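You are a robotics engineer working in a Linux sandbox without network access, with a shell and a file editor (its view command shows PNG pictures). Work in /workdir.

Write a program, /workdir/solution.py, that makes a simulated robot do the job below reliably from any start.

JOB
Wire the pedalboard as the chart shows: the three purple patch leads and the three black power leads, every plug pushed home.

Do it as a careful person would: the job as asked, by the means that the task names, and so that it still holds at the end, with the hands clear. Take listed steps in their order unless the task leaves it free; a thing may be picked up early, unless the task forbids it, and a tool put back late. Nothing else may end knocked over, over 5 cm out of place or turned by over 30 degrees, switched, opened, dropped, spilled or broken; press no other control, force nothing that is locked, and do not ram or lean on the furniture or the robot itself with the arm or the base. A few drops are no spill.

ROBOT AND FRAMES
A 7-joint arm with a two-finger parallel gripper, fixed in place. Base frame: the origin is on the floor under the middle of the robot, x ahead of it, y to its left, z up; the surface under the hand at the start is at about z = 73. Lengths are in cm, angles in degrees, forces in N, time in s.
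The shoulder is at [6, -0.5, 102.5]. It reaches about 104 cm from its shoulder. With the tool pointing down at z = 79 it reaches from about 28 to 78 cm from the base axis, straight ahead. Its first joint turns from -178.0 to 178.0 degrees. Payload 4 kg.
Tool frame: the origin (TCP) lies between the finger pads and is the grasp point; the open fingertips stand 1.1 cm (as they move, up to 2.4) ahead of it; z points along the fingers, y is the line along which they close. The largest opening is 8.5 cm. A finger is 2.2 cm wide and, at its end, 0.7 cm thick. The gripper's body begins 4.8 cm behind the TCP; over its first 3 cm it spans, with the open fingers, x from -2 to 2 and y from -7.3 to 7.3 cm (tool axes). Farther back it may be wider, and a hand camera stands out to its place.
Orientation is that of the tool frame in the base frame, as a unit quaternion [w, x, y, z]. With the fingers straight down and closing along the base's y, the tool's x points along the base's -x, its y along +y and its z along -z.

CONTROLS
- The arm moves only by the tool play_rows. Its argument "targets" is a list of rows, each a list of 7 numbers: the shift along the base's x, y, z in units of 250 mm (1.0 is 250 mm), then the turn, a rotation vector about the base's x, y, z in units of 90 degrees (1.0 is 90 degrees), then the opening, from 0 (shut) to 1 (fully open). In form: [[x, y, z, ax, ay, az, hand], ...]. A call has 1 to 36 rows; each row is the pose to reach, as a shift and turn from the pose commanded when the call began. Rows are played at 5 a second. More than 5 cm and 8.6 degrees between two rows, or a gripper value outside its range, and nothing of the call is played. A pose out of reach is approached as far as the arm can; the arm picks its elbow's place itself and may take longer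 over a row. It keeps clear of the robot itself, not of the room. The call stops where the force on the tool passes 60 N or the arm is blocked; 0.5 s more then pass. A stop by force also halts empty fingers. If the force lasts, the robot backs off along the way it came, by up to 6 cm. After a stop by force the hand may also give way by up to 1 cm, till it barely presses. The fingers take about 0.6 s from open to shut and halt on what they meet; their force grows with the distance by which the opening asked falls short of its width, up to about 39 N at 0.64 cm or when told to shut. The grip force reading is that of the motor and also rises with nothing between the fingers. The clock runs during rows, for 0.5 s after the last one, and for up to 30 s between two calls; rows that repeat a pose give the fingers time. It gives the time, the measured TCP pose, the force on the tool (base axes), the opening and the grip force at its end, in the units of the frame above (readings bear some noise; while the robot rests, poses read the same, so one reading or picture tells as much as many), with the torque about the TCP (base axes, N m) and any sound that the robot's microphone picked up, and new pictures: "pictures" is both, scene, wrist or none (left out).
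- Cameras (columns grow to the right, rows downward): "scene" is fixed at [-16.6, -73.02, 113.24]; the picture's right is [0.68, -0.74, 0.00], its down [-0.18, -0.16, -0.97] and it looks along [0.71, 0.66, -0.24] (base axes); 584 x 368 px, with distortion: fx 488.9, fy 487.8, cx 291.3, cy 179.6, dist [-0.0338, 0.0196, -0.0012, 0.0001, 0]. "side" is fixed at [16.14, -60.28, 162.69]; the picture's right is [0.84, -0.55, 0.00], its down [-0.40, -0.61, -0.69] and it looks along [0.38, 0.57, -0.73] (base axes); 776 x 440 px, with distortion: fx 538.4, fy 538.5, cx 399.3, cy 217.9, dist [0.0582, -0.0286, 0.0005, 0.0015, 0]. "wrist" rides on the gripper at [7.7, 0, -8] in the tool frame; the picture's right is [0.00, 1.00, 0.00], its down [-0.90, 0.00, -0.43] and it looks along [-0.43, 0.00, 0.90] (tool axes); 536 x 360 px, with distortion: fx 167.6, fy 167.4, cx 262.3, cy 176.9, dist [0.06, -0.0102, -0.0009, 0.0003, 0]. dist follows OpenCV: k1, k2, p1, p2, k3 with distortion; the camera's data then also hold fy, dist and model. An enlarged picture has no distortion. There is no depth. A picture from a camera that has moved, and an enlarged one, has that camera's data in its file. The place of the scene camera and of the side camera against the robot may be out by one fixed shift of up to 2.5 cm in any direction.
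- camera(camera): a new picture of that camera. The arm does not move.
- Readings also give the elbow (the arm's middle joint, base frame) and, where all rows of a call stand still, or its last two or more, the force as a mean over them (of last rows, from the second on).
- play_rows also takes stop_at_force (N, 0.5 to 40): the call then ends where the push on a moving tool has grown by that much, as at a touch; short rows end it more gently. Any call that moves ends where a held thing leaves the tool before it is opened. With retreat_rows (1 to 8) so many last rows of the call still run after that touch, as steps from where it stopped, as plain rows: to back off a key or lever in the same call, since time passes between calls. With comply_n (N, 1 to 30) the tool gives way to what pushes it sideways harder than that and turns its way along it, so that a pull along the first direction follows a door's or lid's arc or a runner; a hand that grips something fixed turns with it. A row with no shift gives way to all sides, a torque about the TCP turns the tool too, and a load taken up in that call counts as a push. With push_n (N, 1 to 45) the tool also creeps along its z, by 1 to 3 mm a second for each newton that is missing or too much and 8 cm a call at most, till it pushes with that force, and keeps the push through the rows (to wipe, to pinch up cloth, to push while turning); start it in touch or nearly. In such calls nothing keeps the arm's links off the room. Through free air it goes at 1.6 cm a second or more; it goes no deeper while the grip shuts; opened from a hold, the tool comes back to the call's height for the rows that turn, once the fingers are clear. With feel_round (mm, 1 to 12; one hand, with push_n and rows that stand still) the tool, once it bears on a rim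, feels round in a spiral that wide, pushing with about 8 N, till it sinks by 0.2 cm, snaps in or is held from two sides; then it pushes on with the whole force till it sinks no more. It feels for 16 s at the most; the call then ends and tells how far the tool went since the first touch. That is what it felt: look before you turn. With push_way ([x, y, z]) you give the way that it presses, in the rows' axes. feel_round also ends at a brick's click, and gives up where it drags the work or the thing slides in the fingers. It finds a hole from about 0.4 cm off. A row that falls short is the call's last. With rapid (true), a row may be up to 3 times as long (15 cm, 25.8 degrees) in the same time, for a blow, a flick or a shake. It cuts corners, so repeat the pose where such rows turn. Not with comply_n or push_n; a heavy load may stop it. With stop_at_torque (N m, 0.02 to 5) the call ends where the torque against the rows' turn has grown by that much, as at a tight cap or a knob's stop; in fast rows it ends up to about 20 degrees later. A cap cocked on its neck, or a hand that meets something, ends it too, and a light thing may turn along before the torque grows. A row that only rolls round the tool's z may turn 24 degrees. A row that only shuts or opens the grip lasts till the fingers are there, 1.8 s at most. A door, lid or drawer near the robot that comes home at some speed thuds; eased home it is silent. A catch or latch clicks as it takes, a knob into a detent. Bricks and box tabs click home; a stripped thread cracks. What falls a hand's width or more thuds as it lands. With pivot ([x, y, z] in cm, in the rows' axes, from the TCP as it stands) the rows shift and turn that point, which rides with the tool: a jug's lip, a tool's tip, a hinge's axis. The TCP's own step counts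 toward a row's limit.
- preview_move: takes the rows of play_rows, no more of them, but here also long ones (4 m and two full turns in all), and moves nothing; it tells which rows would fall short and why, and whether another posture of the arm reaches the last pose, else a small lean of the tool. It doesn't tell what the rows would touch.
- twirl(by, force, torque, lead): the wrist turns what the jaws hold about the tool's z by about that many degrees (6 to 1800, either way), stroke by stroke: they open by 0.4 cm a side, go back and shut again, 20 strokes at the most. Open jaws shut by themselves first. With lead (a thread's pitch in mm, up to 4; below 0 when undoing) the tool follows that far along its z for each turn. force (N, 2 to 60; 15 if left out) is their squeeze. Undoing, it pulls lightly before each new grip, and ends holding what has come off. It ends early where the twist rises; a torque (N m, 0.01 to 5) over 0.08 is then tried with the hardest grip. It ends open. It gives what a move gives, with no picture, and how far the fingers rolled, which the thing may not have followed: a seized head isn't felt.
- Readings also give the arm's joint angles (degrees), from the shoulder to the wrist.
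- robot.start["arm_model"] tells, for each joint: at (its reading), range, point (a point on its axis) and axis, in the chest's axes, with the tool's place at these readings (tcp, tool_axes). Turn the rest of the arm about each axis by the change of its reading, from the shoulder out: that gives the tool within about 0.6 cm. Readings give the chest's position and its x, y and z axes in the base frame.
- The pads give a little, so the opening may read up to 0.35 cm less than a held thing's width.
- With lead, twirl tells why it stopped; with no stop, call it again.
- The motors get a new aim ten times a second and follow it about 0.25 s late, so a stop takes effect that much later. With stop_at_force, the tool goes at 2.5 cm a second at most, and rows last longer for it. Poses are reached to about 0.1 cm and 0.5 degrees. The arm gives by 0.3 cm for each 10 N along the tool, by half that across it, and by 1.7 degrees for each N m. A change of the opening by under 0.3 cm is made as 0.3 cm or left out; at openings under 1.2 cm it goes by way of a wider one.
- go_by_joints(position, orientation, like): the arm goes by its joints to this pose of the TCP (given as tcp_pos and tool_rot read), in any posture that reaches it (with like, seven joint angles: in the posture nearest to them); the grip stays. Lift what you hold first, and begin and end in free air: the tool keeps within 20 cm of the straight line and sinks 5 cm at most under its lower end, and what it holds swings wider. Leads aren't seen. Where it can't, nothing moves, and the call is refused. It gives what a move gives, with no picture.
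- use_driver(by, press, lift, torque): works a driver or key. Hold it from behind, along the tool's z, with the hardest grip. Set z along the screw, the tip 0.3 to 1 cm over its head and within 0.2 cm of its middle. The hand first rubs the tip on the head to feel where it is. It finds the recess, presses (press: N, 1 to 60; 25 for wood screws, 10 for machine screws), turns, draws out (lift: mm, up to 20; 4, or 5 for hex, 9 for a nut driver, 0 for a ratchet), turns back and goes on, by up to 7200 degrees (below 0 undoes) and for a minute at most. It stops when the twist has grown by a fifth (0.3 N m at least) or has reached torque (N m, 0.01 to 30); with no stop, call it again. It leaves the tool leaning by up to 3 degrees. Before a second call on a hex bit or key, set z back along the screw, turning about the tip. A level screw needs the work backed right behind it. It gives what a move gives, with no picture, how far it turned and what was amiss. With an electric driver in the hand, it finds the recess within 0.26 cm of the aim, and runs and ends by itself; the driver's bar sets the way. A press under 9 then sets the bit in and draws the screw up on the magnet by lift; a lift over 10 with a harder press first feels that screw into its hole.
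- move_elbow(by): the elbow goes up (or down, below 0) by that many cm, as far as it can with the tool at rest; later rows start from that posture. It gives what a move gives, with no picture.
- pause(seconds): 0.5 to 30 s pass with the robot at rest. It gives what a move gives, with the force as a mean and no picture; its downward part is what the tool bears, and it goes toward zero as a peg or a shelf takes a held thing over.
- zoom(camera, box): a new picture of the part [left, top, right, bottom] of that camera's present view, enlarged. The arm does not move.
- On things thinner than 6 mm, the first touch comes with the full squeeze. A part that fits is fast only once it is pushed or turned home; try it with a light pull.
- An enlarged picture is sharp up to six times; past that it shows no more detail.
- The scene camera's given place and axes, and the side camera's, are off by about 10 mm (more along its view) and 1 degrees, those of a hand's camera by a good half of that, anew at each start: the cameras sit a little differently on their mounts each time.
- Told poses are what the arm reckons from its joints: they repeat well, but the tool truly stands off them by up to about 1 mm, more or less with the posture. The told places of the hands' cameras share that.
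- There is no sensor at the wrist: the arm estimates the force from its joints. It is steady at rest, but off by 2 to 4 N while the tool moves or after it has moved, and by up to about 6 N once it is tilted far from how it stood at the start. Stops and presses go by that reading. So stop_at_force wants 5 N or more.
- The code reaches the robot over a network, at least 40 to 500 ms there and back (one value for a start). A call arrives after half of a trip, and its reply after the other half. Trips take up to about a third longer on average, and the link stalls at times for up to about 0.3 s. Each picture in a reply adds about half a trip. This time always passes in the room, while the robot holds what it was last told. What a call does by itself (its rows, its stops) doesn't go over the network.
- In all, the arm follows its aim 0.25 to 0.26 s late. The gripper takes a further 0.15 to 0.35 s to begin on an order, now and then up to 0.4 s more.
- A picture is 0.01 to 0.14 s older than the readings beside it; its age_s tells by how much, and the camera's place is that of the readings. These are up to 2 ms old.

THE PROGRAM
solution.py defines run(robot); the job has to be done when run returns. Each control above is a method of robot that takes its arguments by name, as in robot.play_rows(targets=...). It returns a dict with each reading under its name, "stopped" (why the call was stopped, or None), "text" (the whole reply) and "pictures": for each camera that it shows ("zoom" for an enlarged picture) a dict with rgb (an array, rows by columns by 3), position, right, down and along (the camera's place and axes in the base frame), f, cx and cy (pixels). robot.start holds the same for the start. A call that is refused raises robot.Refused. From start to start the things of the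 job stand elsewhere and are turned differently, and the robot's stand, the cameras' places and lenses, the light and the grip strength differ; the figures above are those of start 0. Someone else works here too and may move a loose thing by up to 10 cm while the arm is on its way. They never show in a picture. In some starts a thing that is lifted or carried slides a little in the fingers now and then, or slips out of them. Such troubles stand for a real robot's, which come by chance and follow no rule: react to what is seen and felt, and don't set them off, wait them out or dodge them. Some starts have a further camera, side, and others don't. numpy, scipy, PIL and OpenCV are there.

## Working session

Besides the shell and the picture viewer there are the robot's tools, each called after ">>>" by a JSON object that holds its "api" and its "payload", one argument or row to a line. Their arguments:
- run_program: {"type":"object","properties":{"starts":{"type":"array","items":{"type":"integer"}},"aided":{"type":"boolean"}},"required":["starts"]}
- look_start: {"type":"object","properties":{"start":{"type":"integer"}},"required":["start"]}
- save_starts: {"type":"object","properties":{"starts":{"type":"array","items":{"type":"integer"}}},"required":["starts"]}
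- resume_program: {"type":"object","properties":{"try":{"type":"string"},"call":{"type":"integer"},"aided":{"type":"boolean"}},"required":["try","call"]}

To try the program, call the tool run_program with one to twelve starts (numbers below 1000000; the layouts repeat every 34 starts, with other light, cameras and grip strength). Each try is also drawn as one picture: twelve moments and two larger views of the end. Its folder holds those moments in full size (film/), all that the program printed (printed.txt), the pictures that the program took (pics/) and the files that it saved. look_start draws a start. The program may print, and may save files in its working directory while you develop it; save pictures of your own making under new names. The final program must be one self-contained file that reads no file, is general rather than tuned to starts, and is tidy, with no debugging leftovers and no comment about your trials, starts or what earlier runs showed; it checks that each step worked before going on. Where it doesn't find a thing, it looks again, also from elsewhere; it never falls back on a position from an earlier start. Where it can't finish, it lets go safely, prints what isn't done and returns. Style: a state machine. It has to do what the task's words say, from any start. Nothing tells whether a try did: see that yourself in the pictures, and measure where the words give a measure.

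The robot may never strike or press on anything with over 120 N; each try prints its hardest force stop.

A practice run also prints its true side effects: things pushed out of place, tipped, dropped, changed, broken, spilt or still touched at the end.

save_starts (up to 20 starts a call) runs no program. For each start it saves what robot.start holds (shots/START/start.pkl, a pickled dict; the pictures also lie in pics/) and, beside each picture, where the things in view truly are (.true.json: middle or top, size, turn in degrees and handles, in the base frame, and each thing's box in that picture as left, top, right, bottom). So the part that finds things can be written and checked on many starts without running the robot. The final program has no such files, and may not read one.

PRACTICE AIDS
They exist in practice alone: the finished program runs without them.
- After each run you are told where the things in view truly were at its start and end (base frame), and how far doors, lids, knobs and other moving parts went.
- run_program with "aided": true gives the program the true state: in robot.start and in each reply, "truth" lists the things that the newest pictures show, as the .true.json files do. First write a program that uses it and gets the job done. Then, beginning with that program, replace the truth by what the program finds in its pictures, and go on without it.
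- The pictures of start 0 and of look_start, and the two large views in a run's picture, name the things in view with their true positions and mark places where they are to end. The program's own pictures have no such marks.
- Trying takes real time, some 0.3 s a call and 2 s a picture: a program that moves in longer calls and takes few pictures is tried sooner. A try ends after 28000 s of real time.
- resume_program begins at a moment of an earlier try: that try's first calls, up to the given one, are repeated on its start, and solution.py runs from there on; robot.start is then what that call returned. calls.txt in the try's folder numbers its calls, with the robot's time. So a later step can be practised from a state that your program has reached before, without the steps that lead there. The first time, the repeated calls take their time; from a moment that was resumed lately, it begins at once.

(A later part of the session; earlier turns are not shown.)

View /workdir/tmp/m0.png

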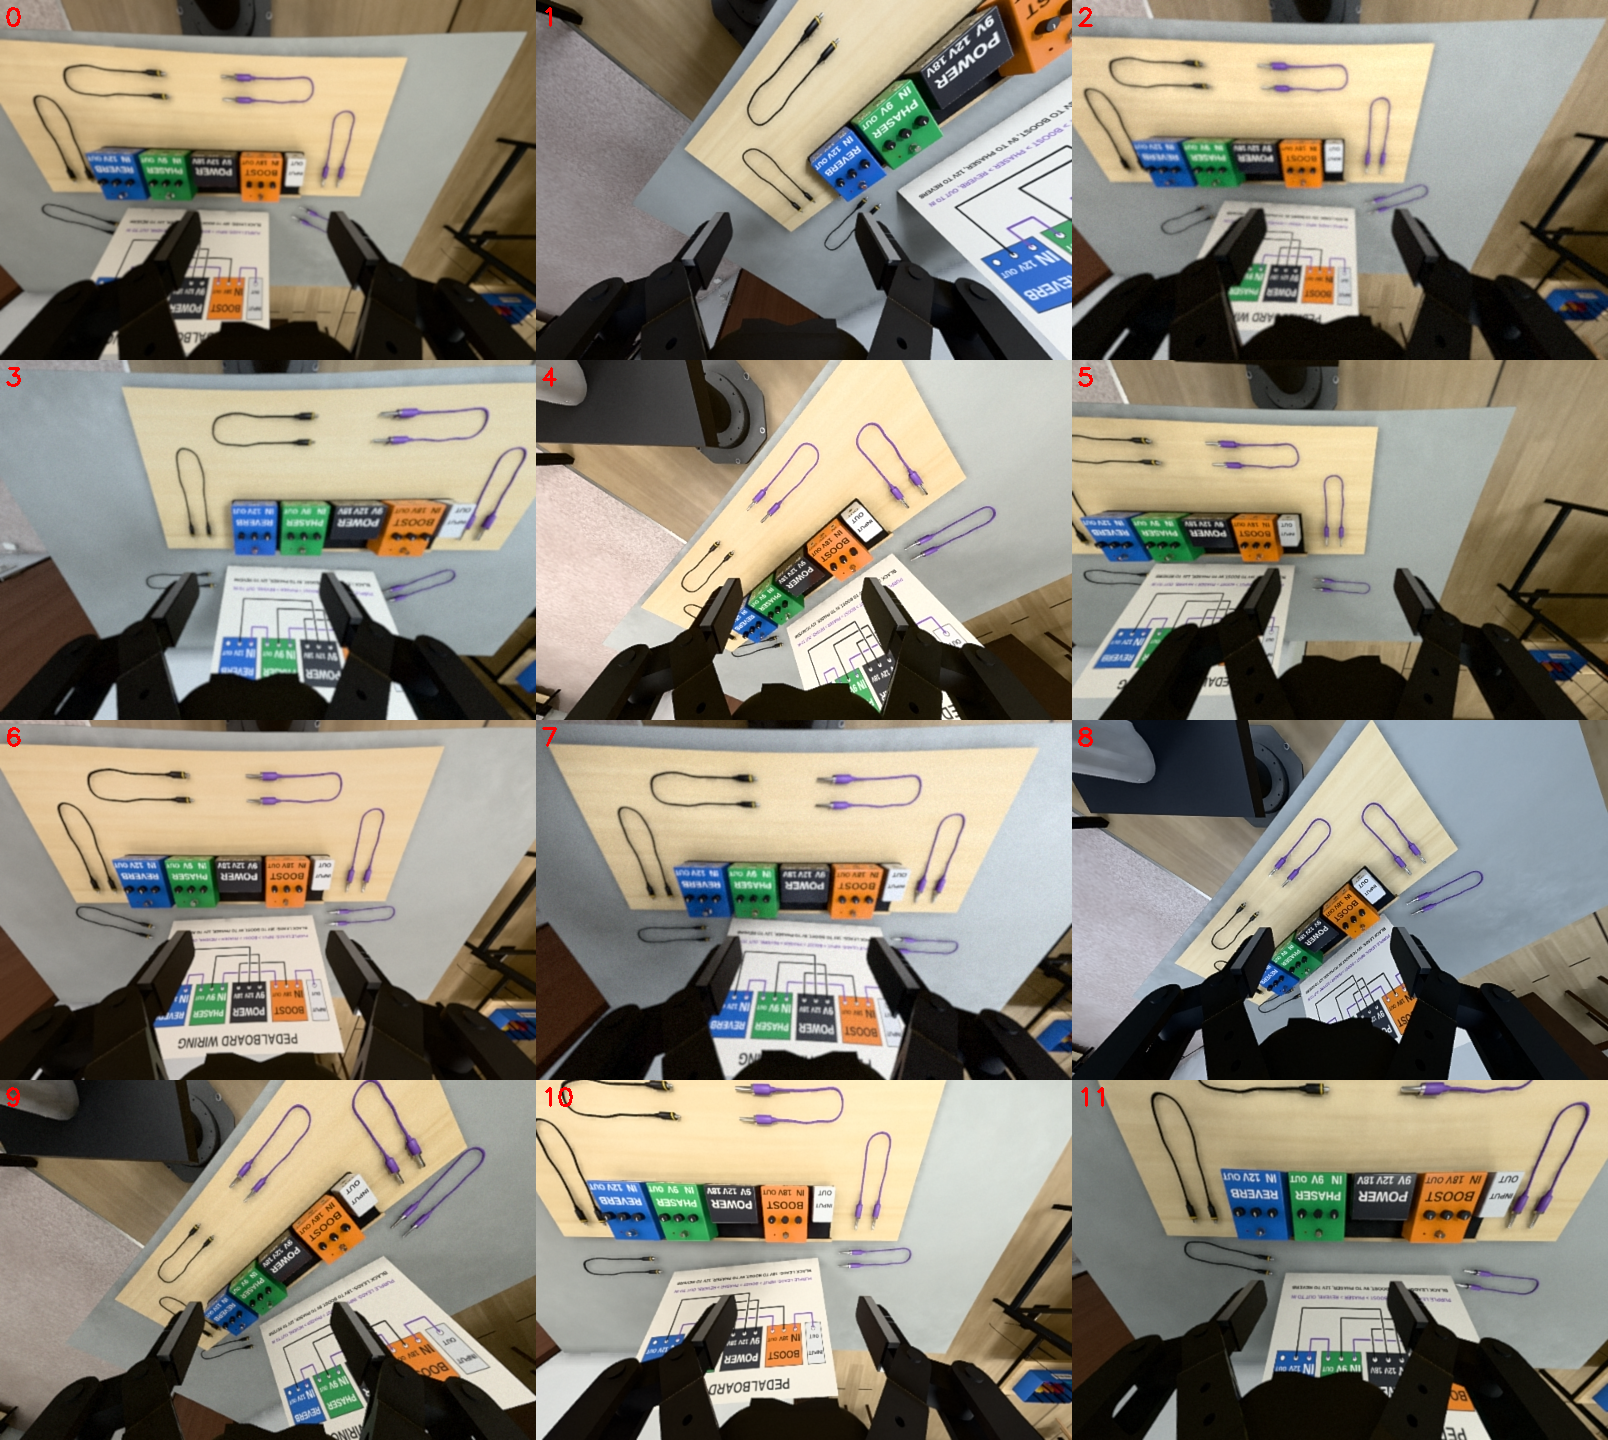

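View /workdir/tmp/m1.png

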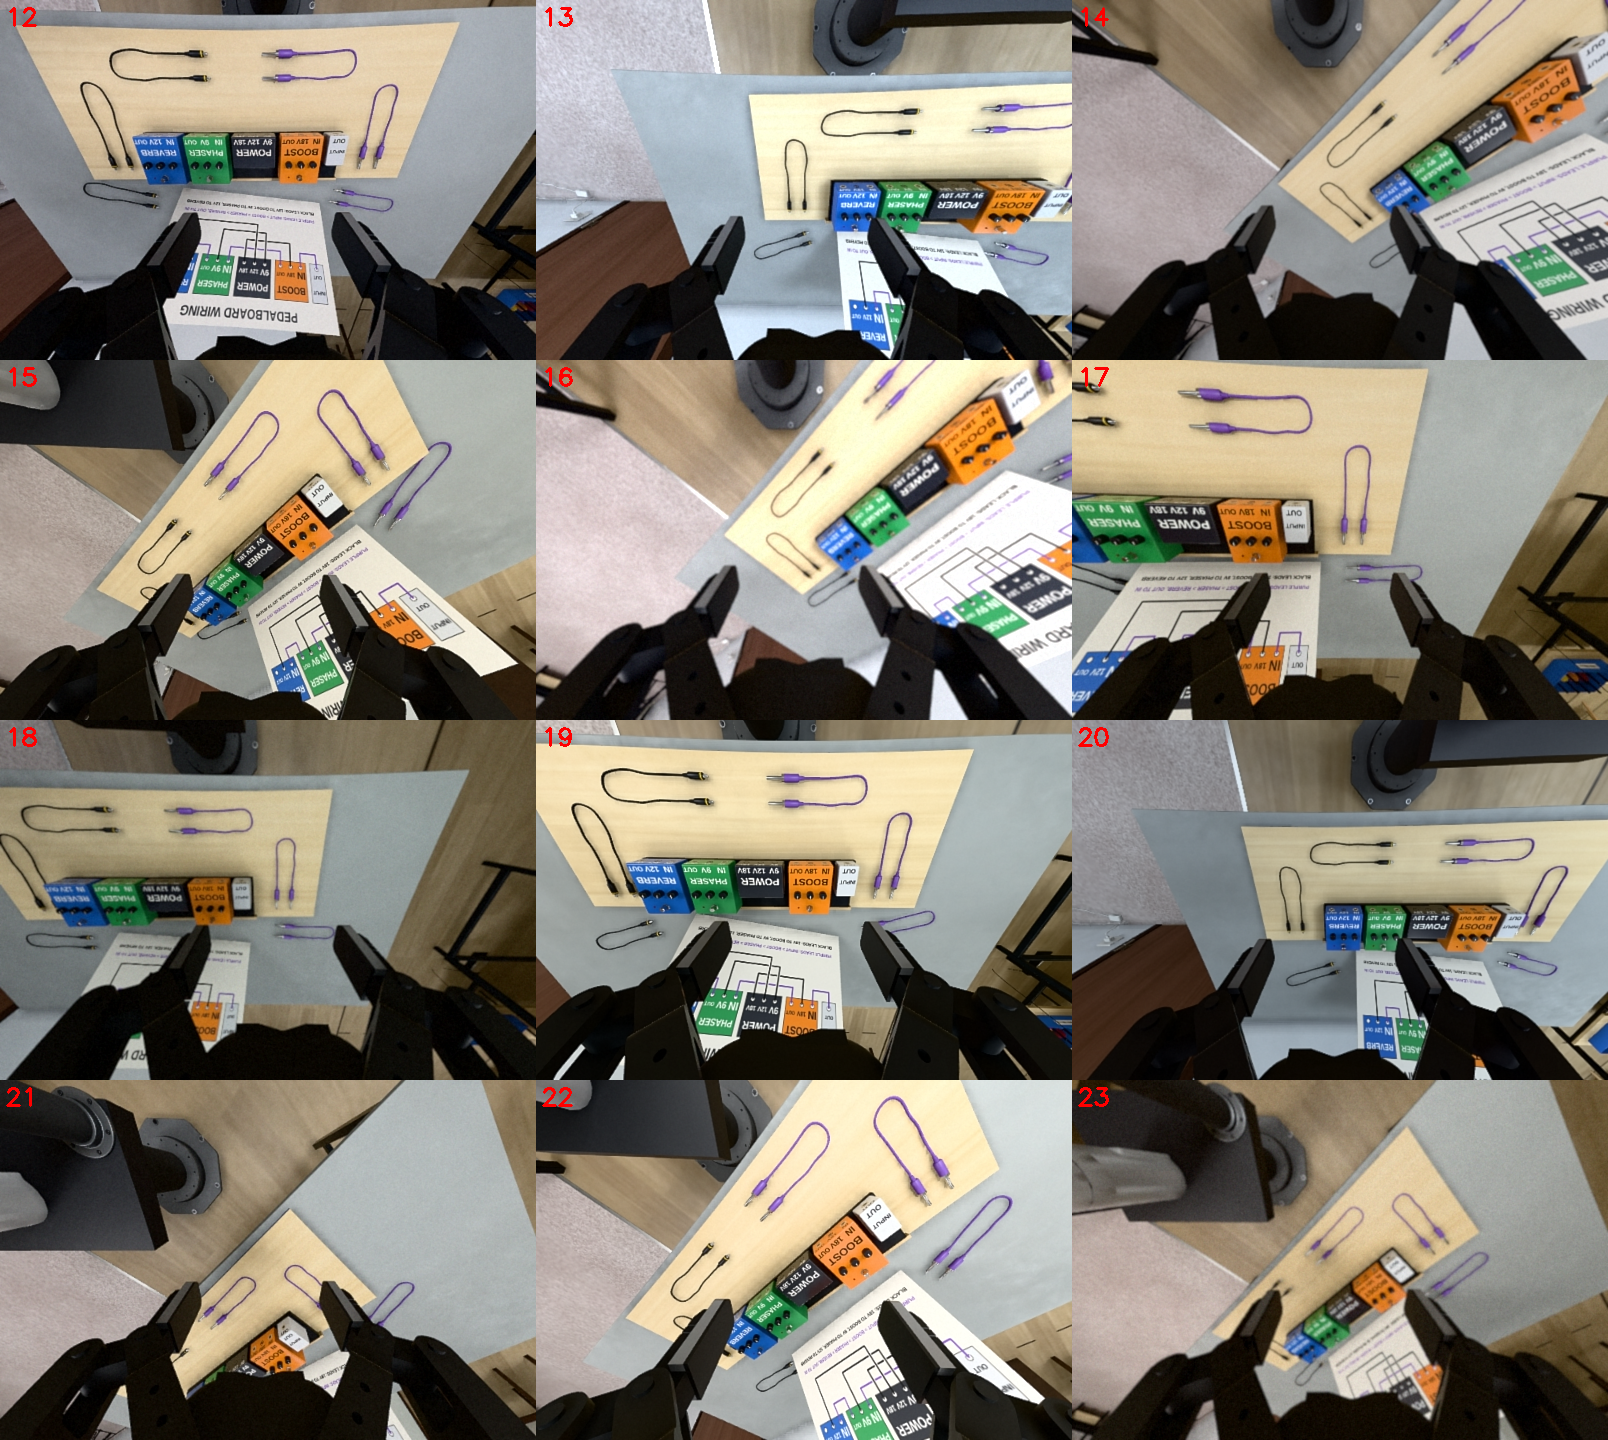

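View /workdir/tmp/m2.png

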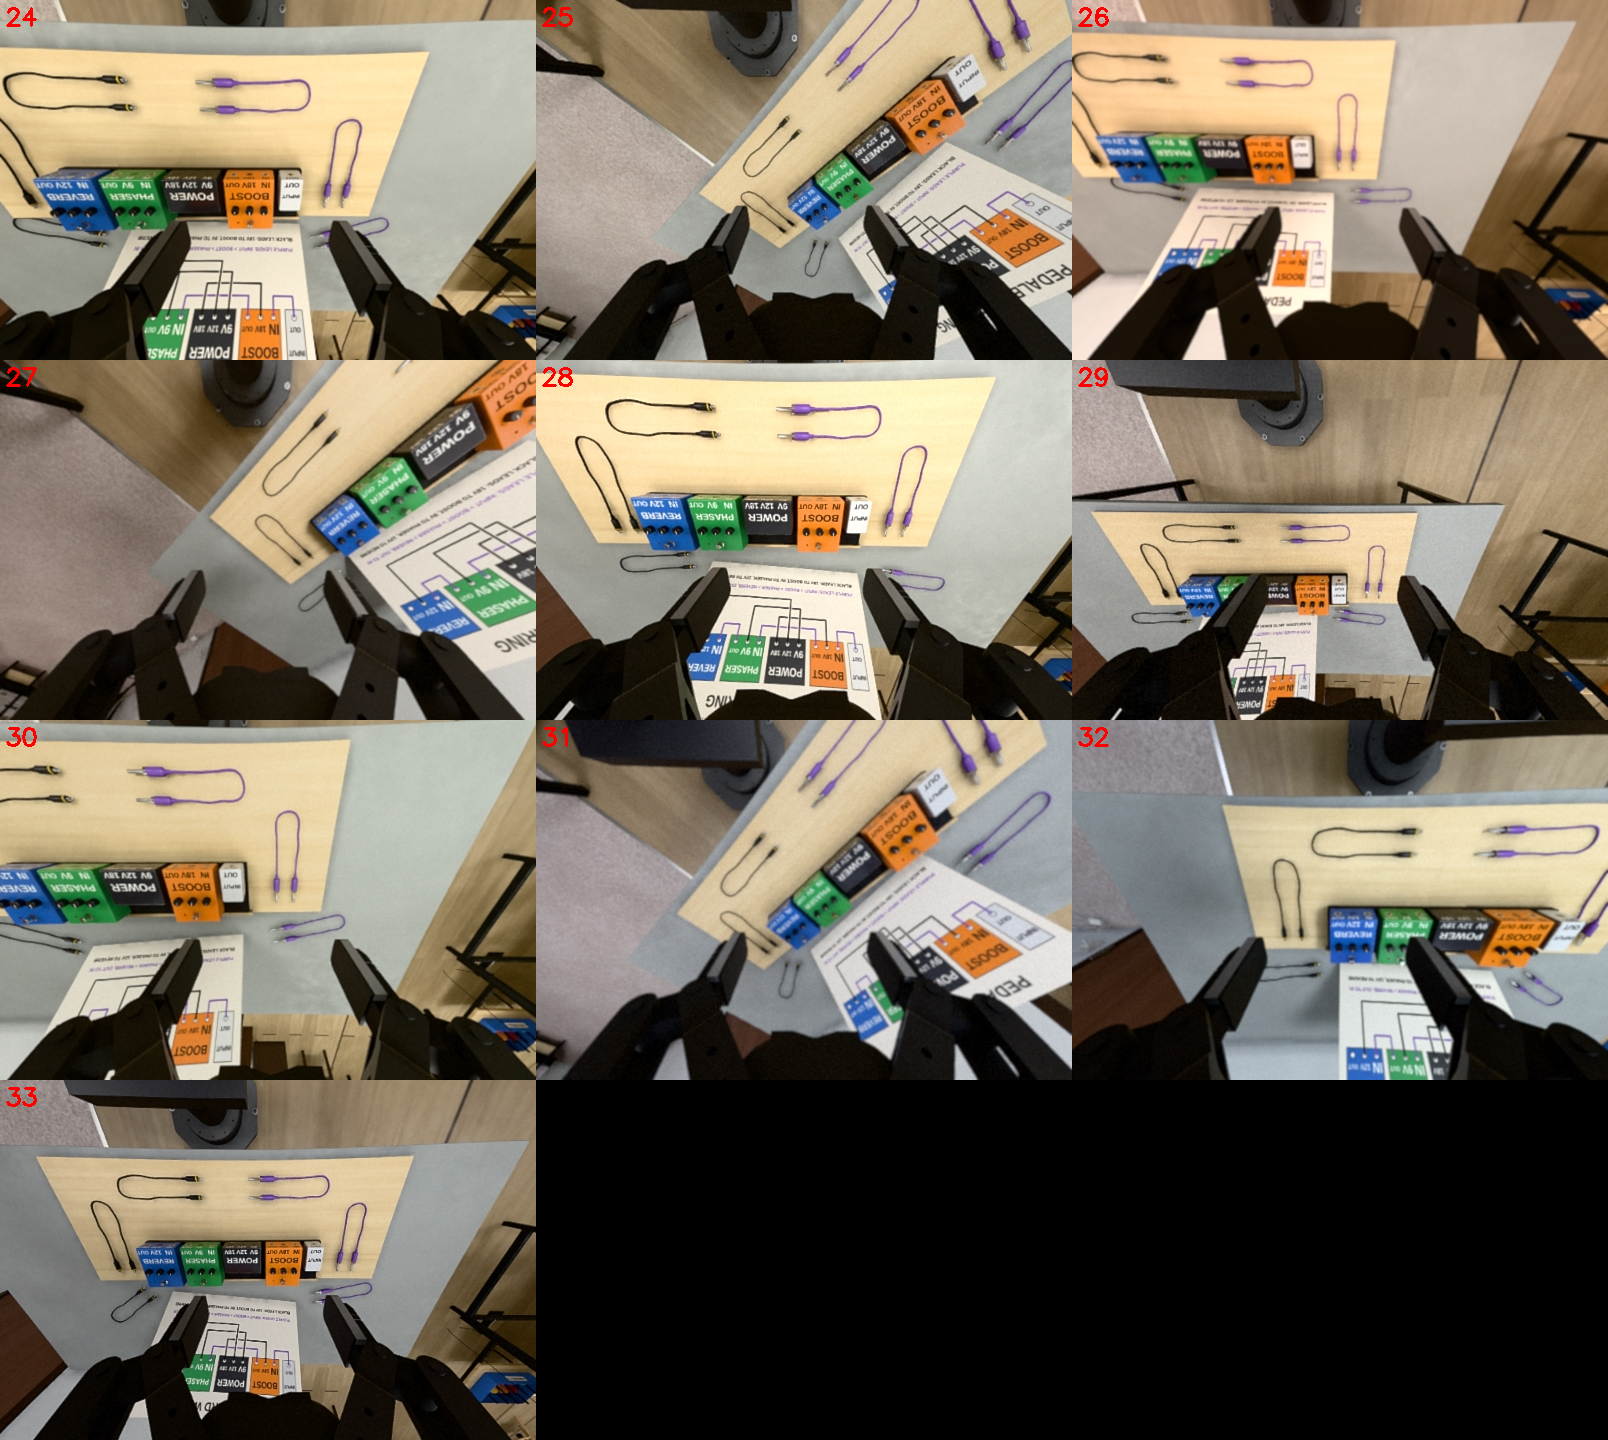

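```bash
cd /workdir; cat > tmp/tab.py <<'E'
import json,numpy as np
for i in range(34):
    T={}
    for c in ['scene','wrist','side']:
        for t in json.load(open(f'shots/{i}/pics/000_{c}.true.json'))['things']:
            T[(t['name'],tuple(t['centre']))]=t
    names=set(k[0] for k in T)
    s=''
    pl=[t for t in T.values() if 'plug' in t['name']]
    seen=[]
    for t in sorted(pl,key=lambda t:t['name']):
        if any(np.linalg.norm(np.array(t['centre'])-np.array(u['centre']))<4.6 for u in seen): continue
        seen.append(t)
        s+=' %s(%.0f,%.0f,%.1f,%.0f)'%(t['name'][0],*t['centre'],t['yaw'])
    print(i,len(pl),s, names-{'purple patch lead','purple jack plug','black power lead','black power plug'} or '')
E
python3 tmp/tab.py
```

```text
0 10  b(31,-4,74.8,-1) b(71,-28,73.6,-25) p(71,30,73.6,151) p(55,39,74.8,-91) p(36,12,74.8,179) 
1 10  b(32,20,74.8,44) b(66,34,73.6,59) b(65,20,74.8,-46) p(29,77,73.6,-112) p(18,67,74.8,-46) p(24,34,74.8,-136) 
2 10  b(32,-20,74.8,0) b(71,-33,73.6,25) p(72,24,73.6,-159) p(55,23,74.8,-90) p(36,-4,74.8,180) 
3 10  b(31,5,74.8,0) b(69,-20,73.6,3) p(78,36,73.6,-153) p(54,49,74.8,-90) p(35,22,74.8,180) 
4 10  b(38,19,74.8,45) b(77,31,73.6,23) p(42,73,73.6,-145) p(24,66,74.8,-45) p(30,33,74.8,-135) 
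5 10  b(31,-21,74.8,0) b(68,-39,73.6,-5) p(75,16,73.6,171) p(54,23,74.8,-90) p(36,-5,74.8,180) 
6 10  b(32,-22,74.8,0) b(69,-40,73.6,-22) p(68,17,73.6,-176) p(54,22,74.8,-90) p(36,-6,74.8,-180) 
7 10  b(32,-8,74.8,0) b(67,-26,73.6,3) p(75,32,73.6,176) p(55,36,74.8,-90) p(36,9,74.8,180) 
8 10  b(39,13,74.8,45) b(76,23,73.6,35) p(41,65,73.6,-150) p(24,60,74.8,-45) p(31,28,74.8,-135) 
9 10  b(30,21,74.8,45) b(70,31,73.6,17) p(30,74,73.6,-123) p(15,67,74.8,-45) p(22,35,74.8,-135) 
10 10  b(30,-11,74.8,0) b(66,-27,73.6,3) p(68,29,73.6,-177) p(53,33,74.8,-90) p(35,5,74.8,180) 
11 10  b(30,-8,74.8,-1) b(65,-22,73.6,-13) p(73,29,73.6,170) p(54,35,74.8,-91) p(35,8,74.8,179) 
12 10  b(31,-16,74.8,0) b(66,-36,73.6,-14) p(69,21,73.6,167) p(54,28,74.8,-90) p(35,0,74.8,-180) 
13 10  b(31,-5,74.8,1) b(67,-28,73.6,26) p(73,31,73.6,163) p(53,39,74.8,-89) p(35,11,74.8,-179) 
14 10  b(39,19,74.8,44) b(81,34,73.6,48) p(43,76,73.6,-129) p(25,66,74.8,-46) p(30,33,74.8,-136) 
15 10  b(32,18,74.8,45) b(66,32,73.6,33) p(31,74,73.6,-106) p(18,65,74.8,-45) p(24,32,74.8,-135) 
16 10  b(37,14,74.8,45) b(73,26,73.6,43) p(43,73,73.6,-150) p(22,61,74.8,-45) p(28,28,74.8,-135) 
17 10  b(32,-7,74.8,-1) b(70,-22,73.6,-28) p(70,36,73.6,180) p(55,36,74.8,-91) p(36,9,74.8,179) 
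18 10  b(32,-10,74.8,0) b(68,-31,73.6,-3) p(69,32,73.6,176) p(54,34,74.8,-90) p(36,6,74.8,-180) 
19 10  b(30,-5,74.8,0) b(65,-29,73.6,19) p(70,37,73.6,-164) p(54,39,74.8,-90) p(35,11,74.8,180) 
20 10  b(32,-19,74.8,0) b(72,-33,73.6,24) p(70,25,73.6,160) p(54,25,74.8,-90) p(36,-3,74.8,180) 
21 10  b(47,19,74.8,47) b(82,30,73.6,59) p(42,78,73.6,-114) p(31,66,74.8,-43) p(38,33,74.8,-133) 
22 10  b(34,16,74.8,45) b(77,34,73.6,45) p(40,73,73.6,-115) p(19,63,74.8,-45) p(25,30,74.8,-135) 
23 10  b(35,22,74.8,45) b(74,30,73.6,58) p(41,74,73.6,-129) p(21,68,74.8,-45) p(27,36,74.8,-135) 
24 10  b(32,-12,74.8,0) b(67,-30,73.6,-17) p(72,30,73.6,-160) p(55,31,74.8,-90) p(36,4,74.8,180) 
25 10  b(38,20,74.8,44) b(80,29,73.6,78) p(44,76,73.6,-115) p(24,67,74.8,-46) p(30,34,74.8,-136) 
26 10  b(31,-28,74.8,0) b(64,-38,73.6,-17) p(69,18,73.6,-179) p(54,16,74.8,-90) p(35,-12,74.8,180) 
27 10  b(30,21,74.8,45) b(71,32,73.6,53) p(36,73,73.6,-139) p(16,68,74.8,-45) p(22,35,74.8,-135) 
28 10  b(31,-15,74.8,-1) b(64,-30,73.6,6) p(73,28,73.6,169) p(54,28,74.8,-91) p(36,1,74.8,179) 
29 10  b(46,1,74.8,0) b(80,-25,73.6,2) p(83,32,73.6,169) p(68,45,74.8,-90) p(50,17,74.8,-180) 
30 10  b(31,-6,74.8,1) b(69,-22,73.6,-20) p(69,36,73.6,-167) p(54,37,74.8,-89) p(35,10,74.8,-179) 
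31 10  b(31,21,74.8,45) b(73,25,73.6,78) p(39,76,73.6,-125) p(16,68,74.8,-45) p(22,35,74.8,-135) 
32 10  b(30,-15,74.8,-1) b(66,-35,73.6,8) p(73,23,73.6,145) p(54,28,74.8,-91) p(35,1,74.8,179) 
33 10  b(31,8,74.8,0) b(64,-15,73.6,38) p(70,45,73.6,-169) p(54,52,74.8,-90) p(35,25,74.8,180) 
```

```bash
cd /workdir; mkdir -p dev; cat > dev/base.py <<'E'
import math, pickle
import numpy as np, cv2
from scipy.spatial.transform import Rotation as Rot

def quat_to_mat(q):
    return Rot.from_quat([q[1],q[2],q[3],q[0]]).as_matrix()
def Rz(d): return Rot.from_euler('z',d,degrees=True).as_matrix()
def Ry(d): return Rot.from_euler('y',d,degrees=True).as_matrix()
def Rx(d): return Rot.from_euler('x',d,degrees=True).as_matrix()
DOWN=np.diag([-1.,1,-1])
def tool(yaw,lean=0): return Rz(yaw)@Ry(-lean)@DOWN
class Arm:
    def __init__(s,robot):
        s.r=robot; s.take(robot.start); s.hand=1.0; s.shots=[]
    def take(s,rep):
        s.rep=rep; s.p=np.array(rep['tcp_pos'],float); s.R=quat_to_mat(rep['tool_rot']); return rep
    def move(s,p=None,R=None,hand=None,step=3.0,astep=7.0,hold=1,**kw):
        p=s.p if p is None else np.array(p,float); R=s.R if R is None else R
        if hand is not None: s.hand=hand
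        while True:
            d=p-s.p; rv=Rot.from_matrix(R@s.R.T).as_rotvec(degrees=True)
            n=max(1,int(math.ceil(max(np.linalg.norm(d)/step,np.linalg.norm(rv)/astep))))
            m=min(n,36-hold)
            rows=[[*(d*k/n/25),*(rv*k/n/90),s.hand] for k in range(1,m+1)]
            rows+= [rows[-1]]*hold
            rep=s.take(s.r.play_rows(targets=[[float(v) for v in r] for r in rows],**kw))
            if m==n or rep['stopped']: return rep
    def snap(s,name,box=None,cam='wrist'):
        rep=s.r.zoom(camera=cam,box=box) if box else s.r.camera(camera=cam)
        pic=list(rep['pictures'].values())[0]
        s.shots.append((name,pic,{k:v for k,v in s.rep.items() if k!='pictures'}))
        pickle.dump(s.shots,open('shots.pkl','wb'))
        return pic,rep
E
cat dev/base.py > solution.py; cat >> solution.py <<'E'
def run(robot):
    a=Arm(robot)
    print(robot.start.get('truth'))
    a.move([45,5,100],tool(0))
    p,rep=a.snap('over'); print(rep['text'])
    p,rep=a.snap('z',[134,90,402,270]); print(rep['text'],{k:(v if k!='rgb' else v.shape) for k,v in p.items()})
    p,rep=a.snap('z',[0,0,536,360]); print({k:(v if k!='rgb' else v.shape) for k,v in p.items()})
    p,rep=a.snap('z',[420,60,610,290],'side'); print({k:(v if k!='rgb' else v.shape) for k,v in p.items()})
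    for y in (20,5,-10):
        rep=a.move([44,y,83],tool(0,30)); print(rep['text'])
        a.snap('face')
        p,rep=a.snap('z',[134,70,402,250]); print({k:(v if k!='rgb' else v.shape) for k,v in p.items()})
    a.move([35.7,12,84],tool(0,0))
    a.move([35.7,12,84],tool(-90,0))
    a.snap('plug')
    a.snap('z',[190,100,340,200])
    a.move([35.7,-4,84],tool(0,0))
    a.move([33,-4,84],tool(90,0))
    a.snap('plug')
    a.snap('z',[190,100,340,200])
E
```

```text
(no output)
```

>>> {"api": "run_program", "payload": {
  "starts": [0]
}}

```text
start 0: the program ran to its end; ended at 29 s after 22 calls; force stops 0; side effects: none; picture: runs/004_start0/film.png
truly, at the start (base frame, cm): purple patch lead middle [74.1, 40.4, 73.3]; purple jack plug middle [70.8, 29.9, 73.6], turned 151.0 degrees; purple jack plug middle [67.1, 31.9, 73.6], turned 151.0 degrees; purple patch lead middle [44.2, 37.0, 74.5]; purple jack plug middle [55.1, 38.9, 74.8], turned -91.0 degrees; purple jack plug middle [55.0, 34.7, 74.8], turned -91.0 degrees; purple patch lead middle [33.8, 22.8, 74.5]; purple jack plug middle [35.7, 12.0, 74.8], turned 179.0 degrees; purple jack plug middle [31.5, 12.0, 74.8], turned 179.0 degrees; black power lead middle [33.0, -15.3, 74.5]; black power plug middle [31.1, -4.1, 74.8], turned -1.0 degrees; black power plug middle [35.3, -4.2, 74.8], turned -1.0 degrees; black power lead middle [68.6, -38.9, 73.3]; black power plug middle [71.4, -27.8, 73.6], turned -25.0 degrees; black power plug middle [75.2, -29.6, 73.6], turned -25.0 degrees; black power lead middle [43.5, -29.0, 74.5]
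truly, at the end (base frame, cm): purple patch lead middle [74.1, 40.4, 73.3]; purple jack plug middle [70.8, 29.9, 73.6], turned 151.0 degrees; purple jack plug middle [67.1, 31.9, 73.6], turned 151.0 degrees; purple patch lead middle [44.2, 37.0, 74.5]; purple jack plug middle [55.1, 38.9, 74.8], turned -91.0 degrees; purple jack plug middle [55.0, 34.7, 74.8], turned -91.0 degrees; purple patch lead middle [33.8, 22.8, 74.5]; purple jack plug middle [35.7, 12.0, 74.8], turned 179.0 degrees; purple jack plug middle [31.5, 12.0, 74.8], turned 179.0 degrees; black power lead middle [33.0, -15.3, 74.5]; black power plug middle [31.1, -4.1, 74.8], turned -1.0 degrees; black power plug middle [35.3, -4.2, 74.8], turned -1.0 degrees; black power lead middle [68.6, -38.9, 73.3]; black power plug middle [71.4, -27.8, 73.6], turned -25.0 degrees; black power plug middle [75.2, -29.6, 73.6], turned -25.0 degrees; black power lead middle [43.5, -29.0, 74.5]
3 ]), 'f': 174.8, 'cx': 263.0, 'cy': 175.3, 'age_s': 0.094, 'rgb': (357, 536, 3)}
{'position': array([ 16.14, -60.28, 162.69]), 'right': array([ 0.837 , -0.5472,  0.    ]), 'down': array([-0.3983, -0.6092, -0.6858]), 'along': array([ 0.3753,  0.574 , -0.7278]), 'f': 1039.7, 'cx': 166.7, 'cy': 303.3, 'age_s': 0.11, 'rgb': (443, 776, 3)}
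time_s: 6.7
tcp_pos: [44.0, 20.01, 83.0]
tool_rot: [0.261, -0.002, 0.965, 0.001]
force: [-0.4, -2.1, -0.7]
wrist_torque: [0.35, -0.16, 0.1]
grip_width: 8.53
grasp_force: 0.1
joint angles: [73.2, 33.5, 43.5, 134.1, 41.4, -5.8, 98.4]
elbow: [13.51, 22.39, 137.29]
joints allow a turn about the tool's z of: [360.0, -120.0]
chest position: [0.02, -0.01, 102.47]
chest axes: [[1.0, 0.0, 0.0], [0.0, 1.0, 0.0], [0.0, 0.0, 1.0]]
{'position': array([33.38, 20.  , 86.03]), 'right': array([-0.0062,  1.    , -0.0011]), 'down': array([0.5646, 0.0043, 0.8254]), 'along': array([ 0.8254,  0.0045, -0.5646]), 'f': 338.4, 'cx': 257.4, 'cy': 210.9, 'age_s': 0.094, 'rgb': (357, 536, 3)}
time_s: 11.9
tcp_pos: [44.08, 5.06, 83.08]
tool_rot: [0.255, 0.001, 0.967, -0.001]
force: [-0.8, -2.3, -1.2]
wrist_torque: [0.47, -0.32, 0.07]
grip_width: 8.53
grasp_force: 0.1
joint angles: [19.9, 24.2, 9.7, 144.9, -6.7, -18.0, 174.8]
elbow: [22.49, 5.41, 140.81]
joints allow a turn about the tool's z of: [360.0, 0.0]
chest position: [0.02, -0.01, 102.47]
chest axes: [[1.0, 0.0, 0.0], [0.0, 1.0, 0.0], [0.0, 0.0, 1.0]]
{'position': array([33.48,  5.12, 86.21]), 'right': array([ 2.0e-04,  1.0e+00, -3.8e-03]), 'down': array([0.5726, 0.003 , 0.8198]), 'along': array([ 0.8198, -0.0023, -0.5726]), 'f': 338.4, 'cx': 257.4, 'cy': 210.9, 'age_s': 0.085, 'rgb': (357, 536, 3)}
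time_s: 13.9
tcp_pos: [44.0, 2.32, 83.14]
tool_rot: [0.252, 0.004, 0.968, -0.004]
force: [0.4, -1.2, -0.2]
wrist_torque: [0.25, -0.09, 0.09]
grip_width: 8.53
grasp_force: 0.1
joint angles: [12.6, 23.6, 8.2, 145.2, -0.6, -17.6, 174.2]
elbow: [22.71, 3.19, 140.99]
out of reach, approached as far as the arm can: row 2 (row 2: joint 4, 7 at its end (1 is at the shoulder); short by 2.3 cm and 1.0 degrees)
joints allow a turn about the tool's z of: [360.0, -30.0]
chest position: [0.02, -0.01, 102.47]
chest axes: [[1.0, 0.0, 0.0], [0.0, 1.0, 0.0], [0.0, 0.0, 1.0]]
{'position': array([33.46,  2.51, 86.35]), 'right': array([ 0.0084,  0.9999, -0.0088]), 'down': array([0.5787, 0.0023, 0.8155]), 'along': array([ 0.8155, -0.012 , -0.5787]), 'f': 338.4, 'cx': 257.4, 'cy': 210.9, 'age_s': 0.09, 'rgb': (357, 536, 3)}
```

```bash
cd /workdir; ls runs/004_start0 runs/004_start0/pics; cat runs/004_start0/calls.txt | cut -c1-200; cat > tmp/show.py <<'E'
import sys,pickle,cv2,numpy as np
# usage: show.py run idx... 
run=sys.argv[1]; S=pickle.load(open(run+'/shots.pkl','rb'))
idx=[int(a) for a in sys.argv[2:]] or range(len(S))
ims=[]
for i in idx:
    im=S[i][1]['rgb'][:,:,::-1]
    c=np.zeros((520,776,3),np.uint8); k=min(776/im.shape[1],520/im.shape[0]); im=cv2.resize(im,None,fx=k,fy=k,interpolation=cv2.INTER_CUBIC)[:520,:776]
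    c[:im.shape[0],:im.shape[1]]=im; cv2.putText(c,f'{i} {S[i][0]}',(5,25),0,0.8,(0,0,255),2); ims.append(c)
if len(ims)%2: ims.append(ims[0]*0)
cv2.imwrite('tmp/show.png',np.vstack([np.hstack(ims[r:r+2]) for r in range(0,len(ims),2)]))
E
python3 tmp/show.py runs/004_start0 3 4 5 7 11 13
```

```text
runs/004_start0:
calls.txt
film
film.png
pics
printed.txt
shots.pkl
solution.py

runs/004_start0/pics:
000_scene.json
000_scene.png
000_side.json
000_side.png
000_wrist.json
000_wrist.png
002_wrist.json
002_wrist.png
003_zoom.json
003_zoom.png
004_zoom.json
004_zoom.png
005_zoom.json
005_zoom.png
008_wrist.json
008_wrist.png
009_zoom.json
009_zoom.png
012_wrist.json
012_wrist.png
013_zoom.json
013_zoom.png
015_wrist.json
015_wrist.png
016_zoom.json
016_zoom.png
020_wrist.json
020_wrist.png
021_zoom.json
021_zoom.png
025_wrist.json
025_wrist.png
026_zoom.json
026_zoom.png
1 2.1 s play_rows
2 2.3 s camera
3 2.8 s zoom
4 3.2 s zoom
5 3.6 s zoom
6 6.7 s play_rows
7 7.0 s camera
8 7.4 s zoom
9 11.9 s play_rows
10 12.2 s camera
11 12.7 s zoom
12 13.9 s play_rows
13 14.2 s camera
14 14.6 s zoom
15 16.7 s play_rows
16 20.2 s play_rows
17 20.5 s camera
18 21.0 s zoom
19 24.7 s play_rows
20 28.2 s play_rows
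21 28.5 s camera
22 28.9 s zoom
```

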